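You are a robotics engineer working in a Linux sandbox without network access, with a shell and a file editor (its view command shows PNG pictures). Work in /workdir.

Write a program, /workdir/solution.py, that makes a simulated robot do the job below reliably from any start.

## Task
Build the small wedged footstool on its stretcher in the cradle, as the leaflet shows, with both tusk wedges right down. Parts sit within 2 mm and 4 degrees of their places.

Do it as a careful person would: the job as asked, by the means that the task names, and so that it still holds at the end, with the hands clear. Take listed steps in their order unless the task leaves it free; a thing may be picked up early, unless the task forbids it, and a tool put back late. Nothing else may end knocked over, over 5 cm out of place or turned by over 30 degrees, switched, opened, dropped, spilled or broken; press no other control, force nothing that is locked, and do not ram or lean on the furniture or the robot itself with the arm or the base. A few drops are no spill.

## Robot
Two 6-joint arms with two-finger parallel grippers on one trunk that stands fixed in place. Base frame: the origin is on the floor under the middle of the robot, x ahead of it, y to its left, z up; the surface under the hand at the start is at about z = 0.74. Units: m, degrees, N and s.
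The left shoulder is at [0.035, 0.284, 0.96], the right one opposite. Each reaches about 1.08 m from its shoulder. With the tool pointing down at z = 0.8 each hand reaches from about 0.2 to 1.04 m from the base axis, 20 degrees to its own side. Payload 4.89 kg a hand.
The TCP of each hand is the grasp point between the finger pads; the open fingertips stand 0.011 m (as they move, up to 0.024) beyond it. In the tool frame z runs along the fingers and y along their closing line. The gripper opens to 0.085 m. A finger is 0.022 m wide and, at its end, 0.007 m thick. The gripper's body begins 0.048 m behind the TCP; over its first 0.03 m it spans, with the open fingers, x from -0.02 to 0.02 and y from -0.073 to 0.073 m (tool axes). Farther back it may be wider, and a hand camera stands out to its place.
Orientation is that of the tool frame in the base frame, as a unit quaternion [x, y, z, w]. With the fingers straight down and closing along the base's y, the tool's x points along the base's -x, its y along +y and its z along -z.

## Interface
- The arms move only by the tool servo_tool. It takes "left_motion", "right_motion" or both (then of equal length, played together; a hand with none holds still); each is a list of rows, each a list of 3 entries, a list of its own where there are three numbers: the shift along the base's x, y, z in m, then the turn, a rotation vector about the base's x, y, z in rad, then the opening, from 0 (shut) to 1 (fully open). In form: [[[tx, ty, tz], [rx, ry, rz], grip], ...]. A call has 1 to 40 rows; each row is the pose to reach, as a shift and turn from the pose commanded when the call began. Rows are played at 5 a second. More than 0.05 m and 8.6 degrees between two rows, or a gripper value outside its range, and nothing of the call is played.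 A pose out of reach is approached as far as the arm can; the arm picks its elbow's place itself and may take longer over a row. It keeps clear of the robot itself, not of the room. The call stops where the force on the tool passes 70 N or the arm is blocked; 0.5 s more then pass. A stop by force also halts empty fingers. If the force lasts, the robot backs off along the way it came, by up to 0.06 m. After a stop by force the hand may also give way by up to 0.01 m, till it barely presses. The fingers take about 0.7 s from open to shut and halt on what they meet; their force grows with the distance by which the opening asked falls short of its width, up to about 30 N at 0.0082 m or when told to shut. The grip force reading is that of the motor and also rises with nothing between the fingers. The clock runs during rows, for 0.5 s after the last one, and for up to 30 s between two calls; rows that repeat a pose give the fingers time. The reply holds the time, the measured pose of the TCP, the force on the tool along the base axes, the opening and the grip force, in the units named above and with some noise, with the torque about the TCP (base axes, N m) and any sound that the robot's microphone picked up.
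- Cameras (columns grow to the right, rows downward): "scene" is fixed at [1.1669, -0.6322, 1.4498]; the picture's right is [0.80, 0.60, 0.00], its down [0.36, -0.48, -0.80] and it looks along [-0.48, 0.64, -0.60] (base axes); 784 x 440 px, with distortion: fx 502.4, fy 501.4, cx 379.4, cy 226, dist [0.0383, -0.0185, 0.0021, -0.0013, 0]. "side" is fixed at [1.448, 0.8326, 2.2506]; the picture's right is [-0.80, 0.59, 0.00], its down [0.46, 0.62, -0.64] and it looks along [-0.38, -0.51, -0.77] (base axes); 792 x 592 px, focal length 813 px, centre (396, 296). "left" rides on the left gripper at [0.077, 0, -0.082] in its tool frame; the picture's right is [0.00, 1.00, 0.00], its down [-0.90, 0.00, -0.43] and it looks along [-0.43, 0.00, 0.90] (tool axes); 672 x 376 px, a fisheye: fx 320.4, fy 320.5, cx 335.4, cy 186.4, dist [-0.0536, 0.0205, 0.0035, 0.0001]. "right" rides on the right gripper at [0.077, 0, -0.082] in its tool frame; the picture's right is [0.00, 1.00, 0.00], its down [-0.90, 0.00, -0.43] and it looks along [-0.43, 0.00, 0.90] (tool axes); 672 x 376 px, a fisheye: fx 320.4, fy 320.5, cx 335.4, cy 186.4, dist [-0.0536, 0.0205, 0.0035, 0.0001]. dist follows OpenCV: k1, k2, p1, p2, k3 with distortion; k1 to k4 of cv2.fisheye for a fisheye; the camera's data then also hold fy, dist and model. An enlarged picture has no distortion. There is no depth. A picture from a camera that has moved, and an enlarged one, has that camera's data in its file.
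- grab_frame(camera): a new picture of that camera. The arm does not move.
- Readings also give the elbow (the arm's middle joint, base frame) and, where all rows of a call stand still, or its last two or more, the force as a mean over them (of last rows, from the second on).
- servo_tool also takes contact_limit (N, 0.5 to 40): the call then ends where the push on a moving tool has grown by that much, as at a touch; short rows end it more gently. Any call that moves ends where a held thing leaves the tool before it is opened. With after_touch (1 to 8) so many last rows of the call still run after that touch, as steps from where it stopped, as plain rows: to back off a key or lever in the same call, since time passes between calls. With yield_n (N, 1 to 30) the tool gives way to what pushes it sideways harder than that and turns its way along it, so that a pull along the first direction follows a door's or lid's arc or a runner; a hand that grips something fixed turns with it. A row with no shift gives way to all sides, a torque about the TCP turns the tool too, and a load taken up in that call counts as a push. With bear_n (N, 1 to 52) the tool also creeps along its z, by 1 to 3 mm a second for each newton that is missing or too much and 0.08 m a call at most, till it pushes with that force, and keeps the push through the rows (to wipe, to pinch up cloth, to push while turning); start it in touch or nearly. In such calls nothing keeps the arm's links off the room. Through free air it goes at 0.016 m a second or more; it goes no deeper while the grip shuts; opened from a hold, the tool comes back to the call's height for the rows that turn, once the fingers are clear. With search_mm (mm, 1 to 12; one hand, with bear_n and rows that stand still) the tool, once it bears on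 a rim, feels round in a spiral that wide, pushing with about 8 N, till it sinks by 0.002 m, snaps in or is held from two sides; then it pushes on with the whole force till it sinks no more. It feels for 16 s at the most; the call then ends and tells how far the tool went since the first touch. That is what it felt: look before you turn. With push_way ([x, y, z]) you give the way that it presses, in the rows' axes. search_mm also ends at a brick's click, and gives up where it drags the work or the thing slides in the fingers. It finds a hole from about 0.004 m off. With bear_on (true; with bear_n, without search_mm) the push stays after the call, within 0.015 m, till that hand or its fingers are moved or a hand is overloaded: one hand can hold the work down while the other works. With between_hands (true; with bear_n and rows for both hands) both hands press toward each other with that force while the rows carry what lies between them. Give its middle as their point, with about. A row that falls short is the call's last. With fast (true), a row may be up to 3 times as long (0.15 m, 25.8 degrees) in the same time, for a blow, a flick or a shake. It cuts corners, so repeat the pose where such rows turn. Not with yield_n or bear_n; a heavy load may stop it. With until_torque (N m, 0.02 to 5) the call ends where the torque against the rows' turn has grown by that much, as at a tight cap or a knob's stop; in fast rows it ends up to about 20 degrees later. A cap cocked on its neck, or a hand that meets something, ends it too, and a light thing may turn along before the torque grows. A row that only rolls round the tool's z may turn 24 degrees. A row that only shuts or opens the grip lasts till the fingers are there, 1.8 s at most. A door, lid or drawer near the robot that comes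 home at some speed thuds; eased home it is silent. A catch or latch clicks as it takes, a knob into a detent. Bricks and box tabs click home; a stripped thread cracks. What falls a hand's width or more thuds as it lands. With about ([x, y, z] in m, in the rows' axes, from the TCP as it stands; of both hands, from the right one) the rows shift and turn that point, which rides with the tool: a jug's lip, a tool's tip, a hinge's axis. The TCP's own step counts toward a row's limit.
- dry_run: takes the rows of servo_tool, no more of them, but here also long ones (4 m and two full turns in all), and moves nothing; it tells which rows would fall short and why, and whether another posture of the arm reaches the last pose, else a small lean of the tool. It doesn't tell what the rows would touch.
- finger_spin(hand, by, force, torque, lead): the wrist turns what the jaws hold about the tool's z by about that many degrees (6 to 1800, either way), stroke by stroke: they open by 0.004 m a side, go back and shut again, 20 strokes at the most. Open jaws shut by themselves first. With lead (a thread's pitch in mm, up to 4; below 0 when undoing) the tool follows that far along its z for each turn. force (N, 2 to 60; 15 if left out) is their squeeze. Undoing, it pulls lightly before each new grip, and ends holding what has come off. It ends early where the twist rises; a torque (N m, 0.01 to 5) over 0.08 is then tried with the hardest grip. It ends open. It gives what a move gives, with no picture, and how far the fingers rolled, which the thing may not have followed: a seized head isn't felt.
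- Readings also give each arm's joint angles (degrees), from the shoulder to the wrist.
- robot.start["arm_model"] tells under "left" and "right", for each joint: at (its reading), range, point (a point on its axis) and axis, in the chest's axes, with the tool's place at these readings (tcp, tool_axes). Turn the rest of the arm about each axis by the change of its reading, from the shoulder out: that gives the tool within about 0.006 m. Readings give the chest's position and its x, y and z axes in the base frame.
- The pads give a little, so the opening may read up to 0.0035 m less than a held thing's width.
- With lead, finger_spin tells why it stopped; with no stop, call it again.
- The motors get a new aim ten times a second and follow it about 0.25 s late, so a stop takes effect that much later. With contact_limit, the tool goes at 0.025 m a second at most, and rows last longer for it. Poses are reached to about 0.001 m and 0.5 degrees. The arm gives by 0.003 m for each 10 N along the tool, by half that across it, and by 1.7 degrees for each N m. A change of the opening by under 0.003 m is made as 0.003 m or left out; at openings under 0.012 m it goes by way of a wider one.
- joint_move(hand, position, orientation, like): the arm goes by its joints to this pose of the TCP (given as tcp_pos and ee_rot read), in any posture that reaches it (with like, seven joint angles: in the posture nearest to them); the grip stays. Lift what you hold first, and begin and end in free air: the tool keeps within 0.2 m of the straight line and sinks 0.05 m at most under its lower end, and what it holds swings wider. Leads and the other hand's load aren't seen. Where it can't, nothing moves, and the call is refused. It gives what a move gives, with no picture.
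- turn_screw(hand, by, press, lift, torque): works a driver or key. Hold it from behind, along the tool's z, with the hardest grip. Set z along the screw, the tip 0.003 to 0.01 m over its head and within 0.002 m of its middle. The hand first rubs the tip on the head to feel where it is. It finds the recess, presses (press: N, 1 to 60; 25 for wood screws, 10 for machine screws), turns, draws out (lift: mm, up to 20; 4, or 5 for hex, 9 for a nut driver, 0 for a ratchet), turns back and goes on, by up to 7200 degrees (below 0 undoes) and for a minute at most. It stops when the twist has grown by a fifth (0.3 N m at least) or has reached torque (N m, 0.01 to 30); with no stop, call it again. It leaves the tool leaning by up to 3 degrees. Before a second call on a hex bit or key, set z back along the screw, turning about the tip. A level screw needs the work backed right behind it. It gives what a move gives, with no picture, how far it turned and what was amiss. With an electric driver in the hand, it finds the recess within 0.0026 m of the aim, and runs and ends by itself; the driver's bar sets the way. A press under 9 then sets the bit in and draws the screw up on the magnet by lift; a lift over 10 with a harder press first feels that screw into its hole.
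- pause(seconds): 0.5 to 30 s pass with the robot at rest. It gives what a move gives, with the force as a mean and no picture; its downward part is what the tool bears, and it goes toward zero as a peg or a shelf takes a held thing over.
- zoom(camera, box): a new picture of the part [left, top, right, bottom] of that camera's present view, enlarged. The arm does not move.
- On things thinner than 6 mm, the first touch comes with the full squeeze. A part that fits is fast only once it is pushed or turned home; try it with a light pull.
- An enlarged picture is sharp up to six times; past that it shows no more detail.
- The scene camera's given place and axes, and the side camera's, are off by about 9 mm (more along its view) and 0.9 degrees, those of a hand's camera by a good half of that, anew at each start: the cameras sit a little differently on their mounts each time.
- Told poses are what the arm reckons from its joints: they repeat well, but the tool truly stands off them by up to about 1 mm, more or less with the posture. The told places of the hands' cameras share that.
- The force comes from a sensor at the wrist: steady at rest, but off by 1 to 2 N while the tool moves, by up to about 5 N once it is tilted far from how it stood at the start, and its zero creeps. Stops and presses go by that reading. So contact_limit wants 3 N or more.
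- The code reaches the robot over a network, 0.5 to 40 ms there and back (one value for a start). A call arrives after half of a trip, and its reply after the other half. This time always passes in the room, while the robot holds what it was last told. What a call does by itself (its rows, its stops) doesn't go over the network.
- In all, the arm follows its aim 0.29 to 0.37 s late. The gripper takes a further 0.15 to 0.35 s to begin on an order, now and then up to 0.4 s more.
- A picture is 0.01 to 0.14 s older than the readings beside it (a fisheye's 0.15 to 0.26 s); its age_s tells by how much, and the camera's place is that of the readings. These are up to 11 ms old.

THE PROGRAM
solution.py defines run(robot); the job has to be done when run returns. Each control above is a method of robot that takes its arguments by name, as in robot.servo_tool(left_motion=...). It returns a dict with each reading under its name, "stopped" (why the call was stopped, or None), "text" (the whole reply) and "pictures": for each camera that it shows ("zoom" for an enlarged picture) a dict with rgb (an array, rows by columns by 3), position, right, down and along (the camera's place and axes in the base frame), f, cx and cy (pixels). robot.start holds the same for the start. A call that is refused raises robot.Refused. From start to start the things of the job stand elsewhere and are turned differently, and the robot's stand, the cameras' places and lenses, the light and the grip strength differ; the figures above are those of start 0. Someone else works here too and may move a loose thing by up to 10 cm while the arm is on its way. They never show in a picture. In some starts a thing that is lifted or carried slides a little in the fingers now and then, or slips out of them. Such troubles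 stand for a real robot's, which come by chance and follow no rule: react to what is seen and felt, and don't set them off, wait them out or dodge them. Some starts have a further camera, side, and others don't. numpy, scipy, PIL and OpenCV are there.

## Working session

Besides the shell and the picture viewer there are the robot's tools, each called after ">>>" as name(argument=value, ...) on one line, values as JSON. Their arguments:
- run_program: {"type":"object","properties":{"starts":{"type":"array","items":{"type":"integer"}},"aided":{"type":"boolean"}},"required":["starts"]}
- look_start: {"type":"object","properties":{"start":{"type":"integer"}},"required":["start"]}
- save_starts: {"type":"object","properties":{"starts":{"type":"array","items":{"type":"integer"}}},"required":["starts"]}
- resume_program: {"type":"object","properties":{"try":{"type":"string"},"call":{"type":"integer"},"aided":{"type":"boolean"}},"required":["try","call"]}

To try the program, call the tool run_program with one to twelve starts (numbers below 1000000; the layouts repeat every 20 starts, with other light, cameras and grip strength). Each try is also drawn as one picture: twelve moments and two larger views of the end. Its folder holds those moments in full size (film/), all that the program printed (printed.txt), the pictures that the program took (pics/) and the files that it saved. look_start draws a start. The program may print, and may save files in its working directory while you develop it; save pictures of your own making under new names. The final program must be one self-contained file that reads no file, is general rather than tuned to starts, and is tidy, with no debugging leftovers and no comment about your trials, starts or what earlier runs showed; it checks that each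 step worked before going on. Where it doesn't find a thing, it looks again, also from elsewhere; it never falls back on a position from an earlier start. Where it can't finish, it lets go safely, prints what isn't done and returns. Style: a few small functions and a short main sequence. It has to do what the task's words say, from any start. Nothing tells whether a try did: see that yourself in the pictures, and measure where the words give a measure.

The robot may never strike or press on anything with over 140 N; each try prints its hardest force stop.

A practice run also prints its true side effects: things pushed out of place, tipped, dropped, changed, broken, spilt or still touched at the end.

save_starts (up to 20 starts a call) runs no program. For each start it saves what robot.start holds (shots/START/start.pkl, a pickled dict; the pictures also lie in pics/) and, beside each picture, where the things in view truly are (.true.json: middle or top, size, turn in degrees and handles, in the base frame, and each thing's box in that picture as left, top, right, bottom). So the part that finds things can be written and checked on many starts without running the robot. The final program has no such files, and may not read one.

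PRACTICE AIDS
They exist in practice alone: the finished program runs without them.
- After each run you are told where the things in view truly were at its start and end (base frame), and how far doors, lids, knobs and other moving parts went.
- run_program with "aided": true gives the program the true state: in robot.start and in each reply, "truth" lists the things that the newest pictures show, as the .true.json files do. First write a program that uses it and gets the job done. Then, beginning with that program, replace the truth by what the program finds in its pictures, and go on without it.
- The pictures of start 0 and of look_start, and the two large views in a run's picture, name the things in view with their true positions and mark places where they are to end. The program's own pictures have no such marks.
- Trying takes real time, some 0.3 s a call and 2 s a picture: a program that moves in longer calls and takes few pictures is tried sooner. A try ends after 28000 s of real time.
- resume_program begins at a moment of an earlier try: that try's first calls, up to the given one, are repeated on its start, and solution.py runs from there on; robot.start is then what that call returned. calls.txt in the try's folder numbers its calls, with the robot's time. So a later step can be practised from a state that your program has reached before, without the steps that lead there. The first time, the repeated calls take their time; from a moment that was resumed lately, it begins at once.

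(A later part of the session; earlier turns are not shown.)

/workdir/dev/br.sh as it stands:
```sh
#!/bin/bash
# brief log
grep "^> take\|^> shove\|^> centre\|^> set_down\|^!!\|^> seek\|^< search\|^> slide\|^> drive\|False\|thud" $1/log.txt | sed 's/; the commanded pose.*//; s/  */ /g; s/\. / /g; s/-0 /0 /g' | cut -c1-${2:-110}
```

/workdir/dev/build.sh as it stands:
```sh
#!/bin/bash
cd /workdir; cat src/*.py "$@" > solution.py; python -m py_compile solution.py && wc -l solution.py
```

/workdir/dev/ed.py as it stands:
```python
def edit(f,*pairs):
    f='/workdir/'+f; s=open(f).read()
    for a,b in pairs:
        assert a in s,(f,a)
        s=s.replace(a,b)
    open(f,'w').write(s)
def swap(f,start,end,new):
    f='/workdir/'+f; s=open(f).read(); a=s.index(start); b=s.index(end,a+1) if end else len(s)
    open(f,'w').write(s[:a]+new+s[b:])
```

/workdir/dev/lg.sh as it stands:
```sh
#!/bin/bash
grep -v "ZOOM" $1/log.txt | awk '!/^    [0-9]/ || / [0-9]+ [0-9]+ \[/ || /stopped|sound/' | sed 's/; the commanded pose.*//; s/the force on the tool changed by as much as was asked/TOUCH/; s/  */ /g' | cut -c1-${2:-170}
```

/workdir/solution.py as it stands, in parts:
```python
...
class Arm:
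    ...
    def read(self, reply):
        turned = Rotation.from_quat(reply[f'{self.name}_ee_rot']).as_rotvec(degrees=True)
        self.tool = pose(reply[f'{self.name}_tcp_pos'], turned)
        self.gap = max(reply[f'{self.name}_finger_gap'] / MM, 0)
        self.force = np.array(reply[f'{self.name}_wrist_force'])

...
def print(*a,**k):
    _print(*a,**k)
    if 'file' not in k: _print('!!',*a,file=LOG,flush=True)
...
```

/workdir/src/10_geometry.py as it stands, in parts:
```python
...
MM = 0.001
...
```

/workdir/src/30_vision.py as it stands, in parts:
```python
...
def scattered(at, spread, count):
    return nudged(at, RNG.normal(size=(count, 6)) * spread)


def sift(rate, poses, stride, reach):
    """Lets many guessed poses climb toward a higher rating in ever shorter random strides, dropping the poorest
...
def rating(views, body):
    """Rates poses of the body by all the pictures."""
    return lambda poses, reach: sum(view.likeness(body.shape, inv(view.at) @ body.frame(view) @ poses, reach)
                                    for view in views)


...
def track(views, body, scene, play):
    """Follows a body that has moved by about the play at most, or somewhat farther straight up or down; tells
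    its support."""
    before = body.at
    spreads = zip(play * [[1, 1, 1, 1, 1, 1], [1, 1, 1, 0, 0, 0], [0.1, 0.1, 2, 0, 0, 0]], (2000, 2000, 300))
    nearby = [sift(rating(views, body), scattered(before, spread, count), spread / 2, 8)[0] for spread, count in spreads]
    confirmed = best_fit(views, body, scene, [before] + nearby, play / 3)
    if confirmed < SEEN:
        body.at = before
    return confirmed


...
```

```bash
cd /workdir; dev/br.sh runs/024_start2 140; dev/lg.sh runs/024_start2 170 | head -90
```

```text
< search True 8.8s
> seek end
< search True 4.4s
< search True 7.3s
> seek end
< search True 3.1s
< search True 16.4s
> seek wedge
< search True 2.9s
< search True 6.7s
> seek stretcher
< search True 3.2s
> shove wedge
!! Mishap: the wedge cannot be reached where it lies
> shove wedge
!! Mishap: the wedge cannot be reached where it lies
> shove wedge
> seek wedge
< search True 2.9s
> shove wedge
> seek wedge
< search True 3.5s
> shove wedge
> seek wedge
< search True 2.8s
> shove wedge
> seek wedge
< search True 2.6s
> shove wedge
> seek wedge
< search True 3.0s
> shove wedge
> seek wedge
< search True 2.3s
> shove wedge
> seek wedge
< search True 2.2s
> shove wedge
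> seek wedge
< search True 2.2s
> take right wedge grasp([ -3 21 -22 69 69 -69.] w13 c88)
> set_down right wedge goal(jig [ 70 -120 7 0 122 133.])
> take right wedge grasp([ 0 22 15 54 54 -78.] w18.7 c54)
> set_down right wedge goal(jig [ 110 -140 7 85 0 0.])
!! Mishap: stopped in row 20 (right hand): the held thing left the tool
> take right wedge grasp([ 0 20 31 84 84 -59.] w18.7 c38)
> set_down right wedge goal(jig [110 -80 7 85 0 0.])
> take right wedge grasp([ 0 20 31 84 84 -59.] w18.7 c38)
> set_down right wedge goal(jig [110 0 7 85 0 0.])
> take right wedge grasp([ 0 14 43 107 107 -34.] w18.7 c36)
> set_down right wedge goal(stretcher [104 0 2 0 0 0.])
> drive_wedge wedge 1
> take right wedge grasp([ 10 0 40 178 0 -27.] w16 c4)
> set_down right wedge goal(stretcher [-104 0 2 0 0 180.])
> drive_wedge wedge 0
> take left seat grasp([ 0 40 7 0 180 0.] w43 c0)
> set_down left seat goal(stretcher [ 0 0 62 0 0 0.])
!! The footstool is built.
!! time 2061.5 pictures 168 cpu 408
> stand_clear
> survey
> overview
 fit leaflet 4 sup 0.78 moved [-0.6 -3.6 -4.5 0. -0. 0.3] 
 fit stretcher 4 sup 0.43 moved [-0.1 -0.2 -0.2 -0. -0. -0.1] 
 fit end 4 sup 0.19 moved [ 0.2 -0.1 -0.2 -0. -0. 0.1] err [ -60. -180.4 -0.9] true [0.74, -0.114, 0.826] yaw 90.0 tilt 1
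 fit end 4 sup 0.18 moved [-13.3 3.9 1.1 -0. -0. 0.2] err [-99.4 210.6 0.4] true [0.74, 0.054, 0.826] yaw -90.0 tilt 0
 fit seat 4 sup 0.78 moved [ 0.1 -0.2 0.4 -0. -0. -0. ] err [-1. 0.7 -0.3] true [0.805, 0.265, 0.772] yaw 90.0 tilt 0
 fit wedge 4 sup 0.79 moved [ 0.2 0.2 -0.4 -0. -0. -0.3] err [ 0. 0.7 -0.7] true [0.84, -0.32, 0.788] yaw 90.0 tilt 0
 fit wedge 4 sup 0.26 moved [-7. -0.3 -0.8 -0. -0. -0.1] err [-7.3 60.2 -1.1] true [0.84, -0.32, 0.788] yaw 90.0 tilt 0
> search end
 fit end 15 sup 0.72 moved [ 85.7 -374.3 0.4 -0. -0. -90.2] err [-0.5 0.4 -0.2] true [0.74, -0.114, 0.826] yaw 90.0 tilt 1
< search True 8.8s
> seek end
> search end
 fit end 14 sup 0.71 moved [ -0.4 168.3 0.3 -0. 0. -179.9] err [-0.9 0.7 0.1] true [0.74, 0.054, 0.826] yaw -90.0 tilt 0
< search True 4.4s
> search end
 fit end 14 sup 0.75 moved [ 59.7 180.7 0.5 0. -0. 179.8] err [-0.5 0.4 -0.2] true [0.74, -0.114, 0.826] yaw 90.0 tilt 1
< search True 7.3s
> seek end
> search end
 fit end 12 sup 0.69 moved [ 0. -0.2 -0.5 0. -0. 179.9] err [-0.4 0.2 -0.7] true [0.74, -0.114, 0.826] yaw 90.0 tilt 1
< search True 3.1s
> search wedge
 fit wedge 15 sup 0.33 moved [ -42.8 -17.9 211.1 -170.8 2. 51.7] err [-43. 42.6 210.9] true [0.84, -0.32, 0.788] yaw 90.0 tilt 0
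 fit wedge 8 sup 0.47 moved [ 25.9 178.4 -246.5 61.9 -129.8 22.6] err [ 0.8 3.1 -6.6] true [0.822, -0.102, 0.759] yaw 142.0 tilt 85
 fit wedge 8 sup 0.63 moved [ -1.8 -2.1 6. 105.8 139.9 35.6] err [-0.9 1. -0.6] true [0.822, -0.102, 0.759] yaw 142.0 tilt 85
< search True 16.4s
> seek wedge
> search wedge
 fit wedge 15 sup 0.70 moved [ 0.1 -0.1 -0.2 0.6 1.3 0.1] err [-0.8 0.9 -0.8] true [0.822, -0.102, 0.759] yaw 142.0 tilt 85
< search True 2.9s
> search stretcher
 fit stretcher 9 sup 0.60 moved [-0. -0.1 0.5 -0. 0. -0. ] 
< search True 6.7s
> seek stretcher
> search stretcher
 fit stretcher 9 sup 0.68 moved [ 0.3 0.3 -0.2 -0. 0. 179.9] 
< search True 3.2s
== STEP t 632.6 str [ 0.1 -0.2 0.2 -0. 0. -0.2]
 end 0 [ 0.6 0.3 -0.1 -0. 0. 0. ]
 end 1 [-0. 0.7 0.7 0. 0. 0.1]
 wedge 0 [-30.9 81.9 -70.7 44.7 -91. -99.2]
> bring [wedge]
> shove wedge
!! Mishap: the wedge cannot be reached where it lies
> stand_clear
> survey
> overview
 fit leaflet 4 sup 0.81 moved [-0.2 0.3 2. -0. -0. 0.2] 
 fit stretcher 4 sup 0.61 moved [-0.3 -0.5 -0.4 -0. -0. 0.1] 
 fit end 4 sup 0.71 moved [-0. 0. 0.1 -0. -0. 0.1] err [-0.6 0.3 0.1] true [0.74, -0.114, 0.826] yaw 90.0 tilt 1
 fit end 4 sup 0.72 moved [ 0.3 -0.4 -1. -0. -0. -0.1] err [-0.7 0.4 -0.2] true [0.74, 0.054, 0.826] yaw -90.0 tilt 0
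 fit seat 4 sup 0.81 moved [-0. -0.4 -0. -0. -0. -0. ] err [-0.9 0.4 0.3] true [0.805, 0.265, 0.772] yaw 90.0 tilt 0
 fit wedge 4 sup 0.71 moved [-0.1 -0. -0.3 -0. -0. 0.2] err [-0.4 0.4 -0.1] true [0.84, -0.32, 0.788] yaw 90.0 tilt 0
 fit wedge 4 sup 0.60 moved [-0.2 0.1 0.1 -0.2 -0.2 -0.2] err [-1.1 1.1 0.1] true [0.822, -0.102, 0.759] yaw 142.0 tilt 85
== STEP t 726.7 str [-0.3 0.1 0.1 -0. 0. -0.1]
 end 0 [ 0.2 0.4 0.4 -0. 0. -0. ]
 end 1 [0.3 0.1 0.3 0. 0. 0. ]
 wedge 0 [-31.2 81.9 -70.6 44.8 -91.2 -99.5]
> bring [wedge]
> shove wedge
!! Mishap: the wedge cannot be reached where it lies
> stand_clear
> survey
> overview
 fit leaflet 4 sup 0.83 moved [ 0. -0.1 1.6 0. -0. 0. ] 
 fit stretcher 4 sup 0.62 moved [-0.1 -0. -0.3 -0. -0. -0. ] 
 fit end 4 sup 0.70 moved [-0.1 0.1 -0.5 -0. -0. 0. ] err [-0.7 0.4 -0.1] true [0.74, -0.114, 0.826] yaw 90.0 tilt 1
 fit end 4 sup 0.73 moved [ 0. -0.3 -0.5 -0. -0. 0. ] err [-0.8 0.5 -0.2] true [0.74, 0.054, 0.826] yaw -90.0 tilt 0
 fit seat 4 sup 0.81 moved [ 0.1 -0.4 -0.1 -0. -0. 0. ] err [-0.9 0.4 0.2] true [0.805, 0.265, 0.772] yaw 90.0 tilt 0
 fit wedge 4 sup 0.75 moved [-0. -0.1 -0.5 -0. -0. 0.2] err [-0.4 0.2 -0.4] true [0.84, -0.32, 0.788] yaw 90.0 tilt 0
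 fit wedge 4 sup 0.61 moved [ 0.2 0.4 -0.6 0. -0.1 -0.2] err [-0.9 1.5 -0.6] true [0.822, -0.102, 0.759] yaw 142.0 tilt 85
== STEP t 828.2 str [-0. 0. 0.3 -0. 0. -0.2]
 end 0 [ 0.4 0.4 0.2 -0. 0. -0. ]
 end 1 [-0. 0.1 0.2 0. 0. 0.1]
 wedge 0 [-31.1 82.1 -70.8 44.7 -91.2 -99.7]
> bring [wedge]
> shove wedge
 870.2 right 13 4 [840.7 -51.6 779.5] F [-0.8, 0.2, -0.2] gap 0.0 23.6
 873.2 right 12 6 [833.5 -79.2 779.5] F [-0.2, 0.7, -0.3] gap 0.0 23.7
> seek wedge
> search wedge
 fit wedge 15 sup 0.67 moved [ 0. 3.6 0.8 0.5 0.8 12.3] err [-1. 1. 0.5] true [0.815, -0.126, 0.759] yaw 154.0 tilt 85
< search True 2.9s
== STEP t 900.9 str [-0. 0. 0.3 -0. 0. -0.2]
 end 0 [ 0.4 0.4 0.2 -0. 0. -0. ]
 end 1 [-0. 0.1 0.2 0. 0. 0.1]
 wedge 0 [ -7.1 75. -70.1 51.6 -83.2 -90.3]
```

View /workdir/runs/024_start2/film.png

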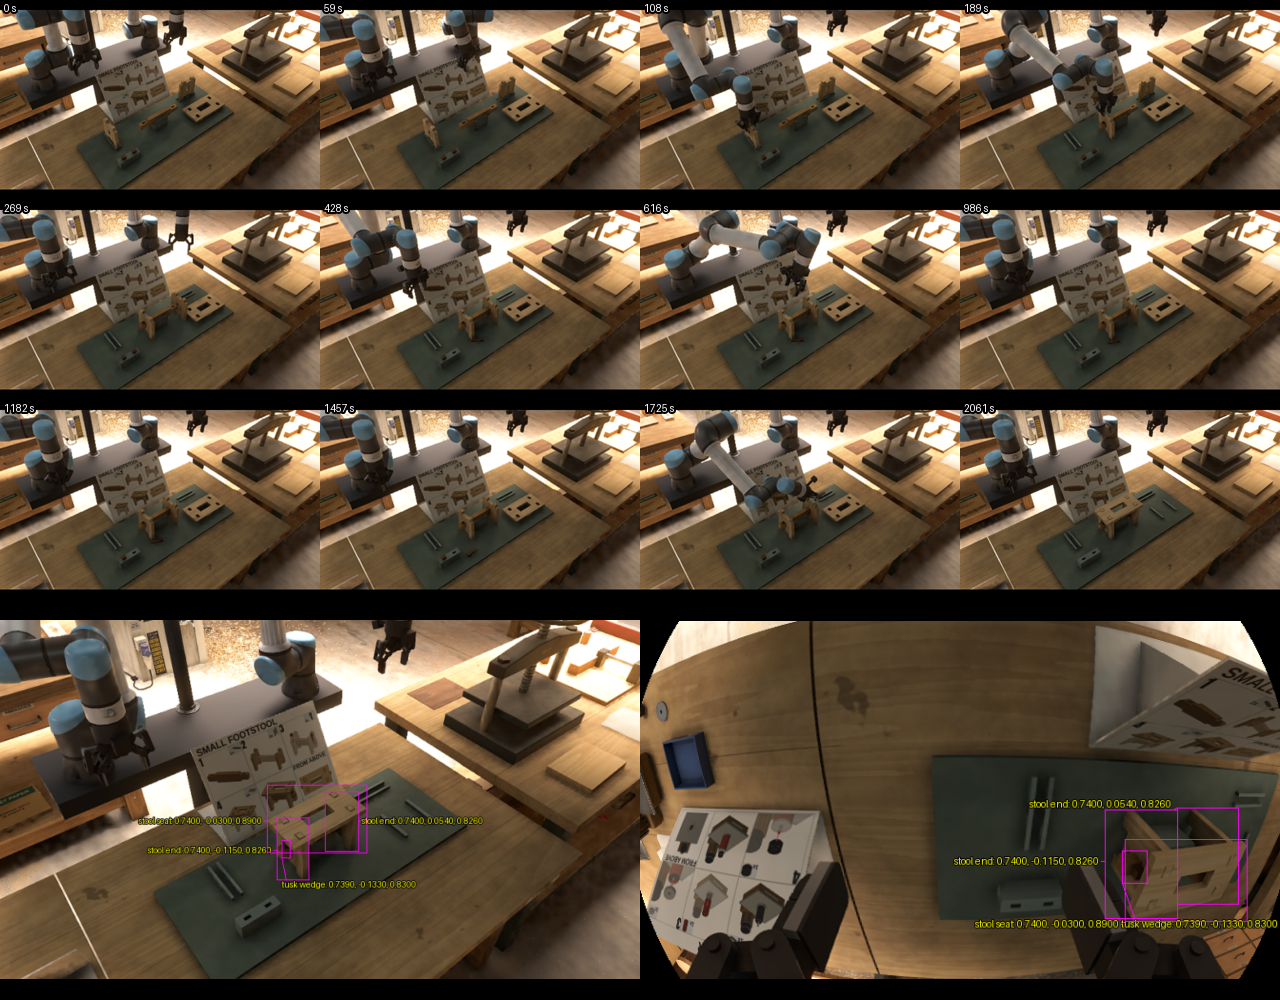

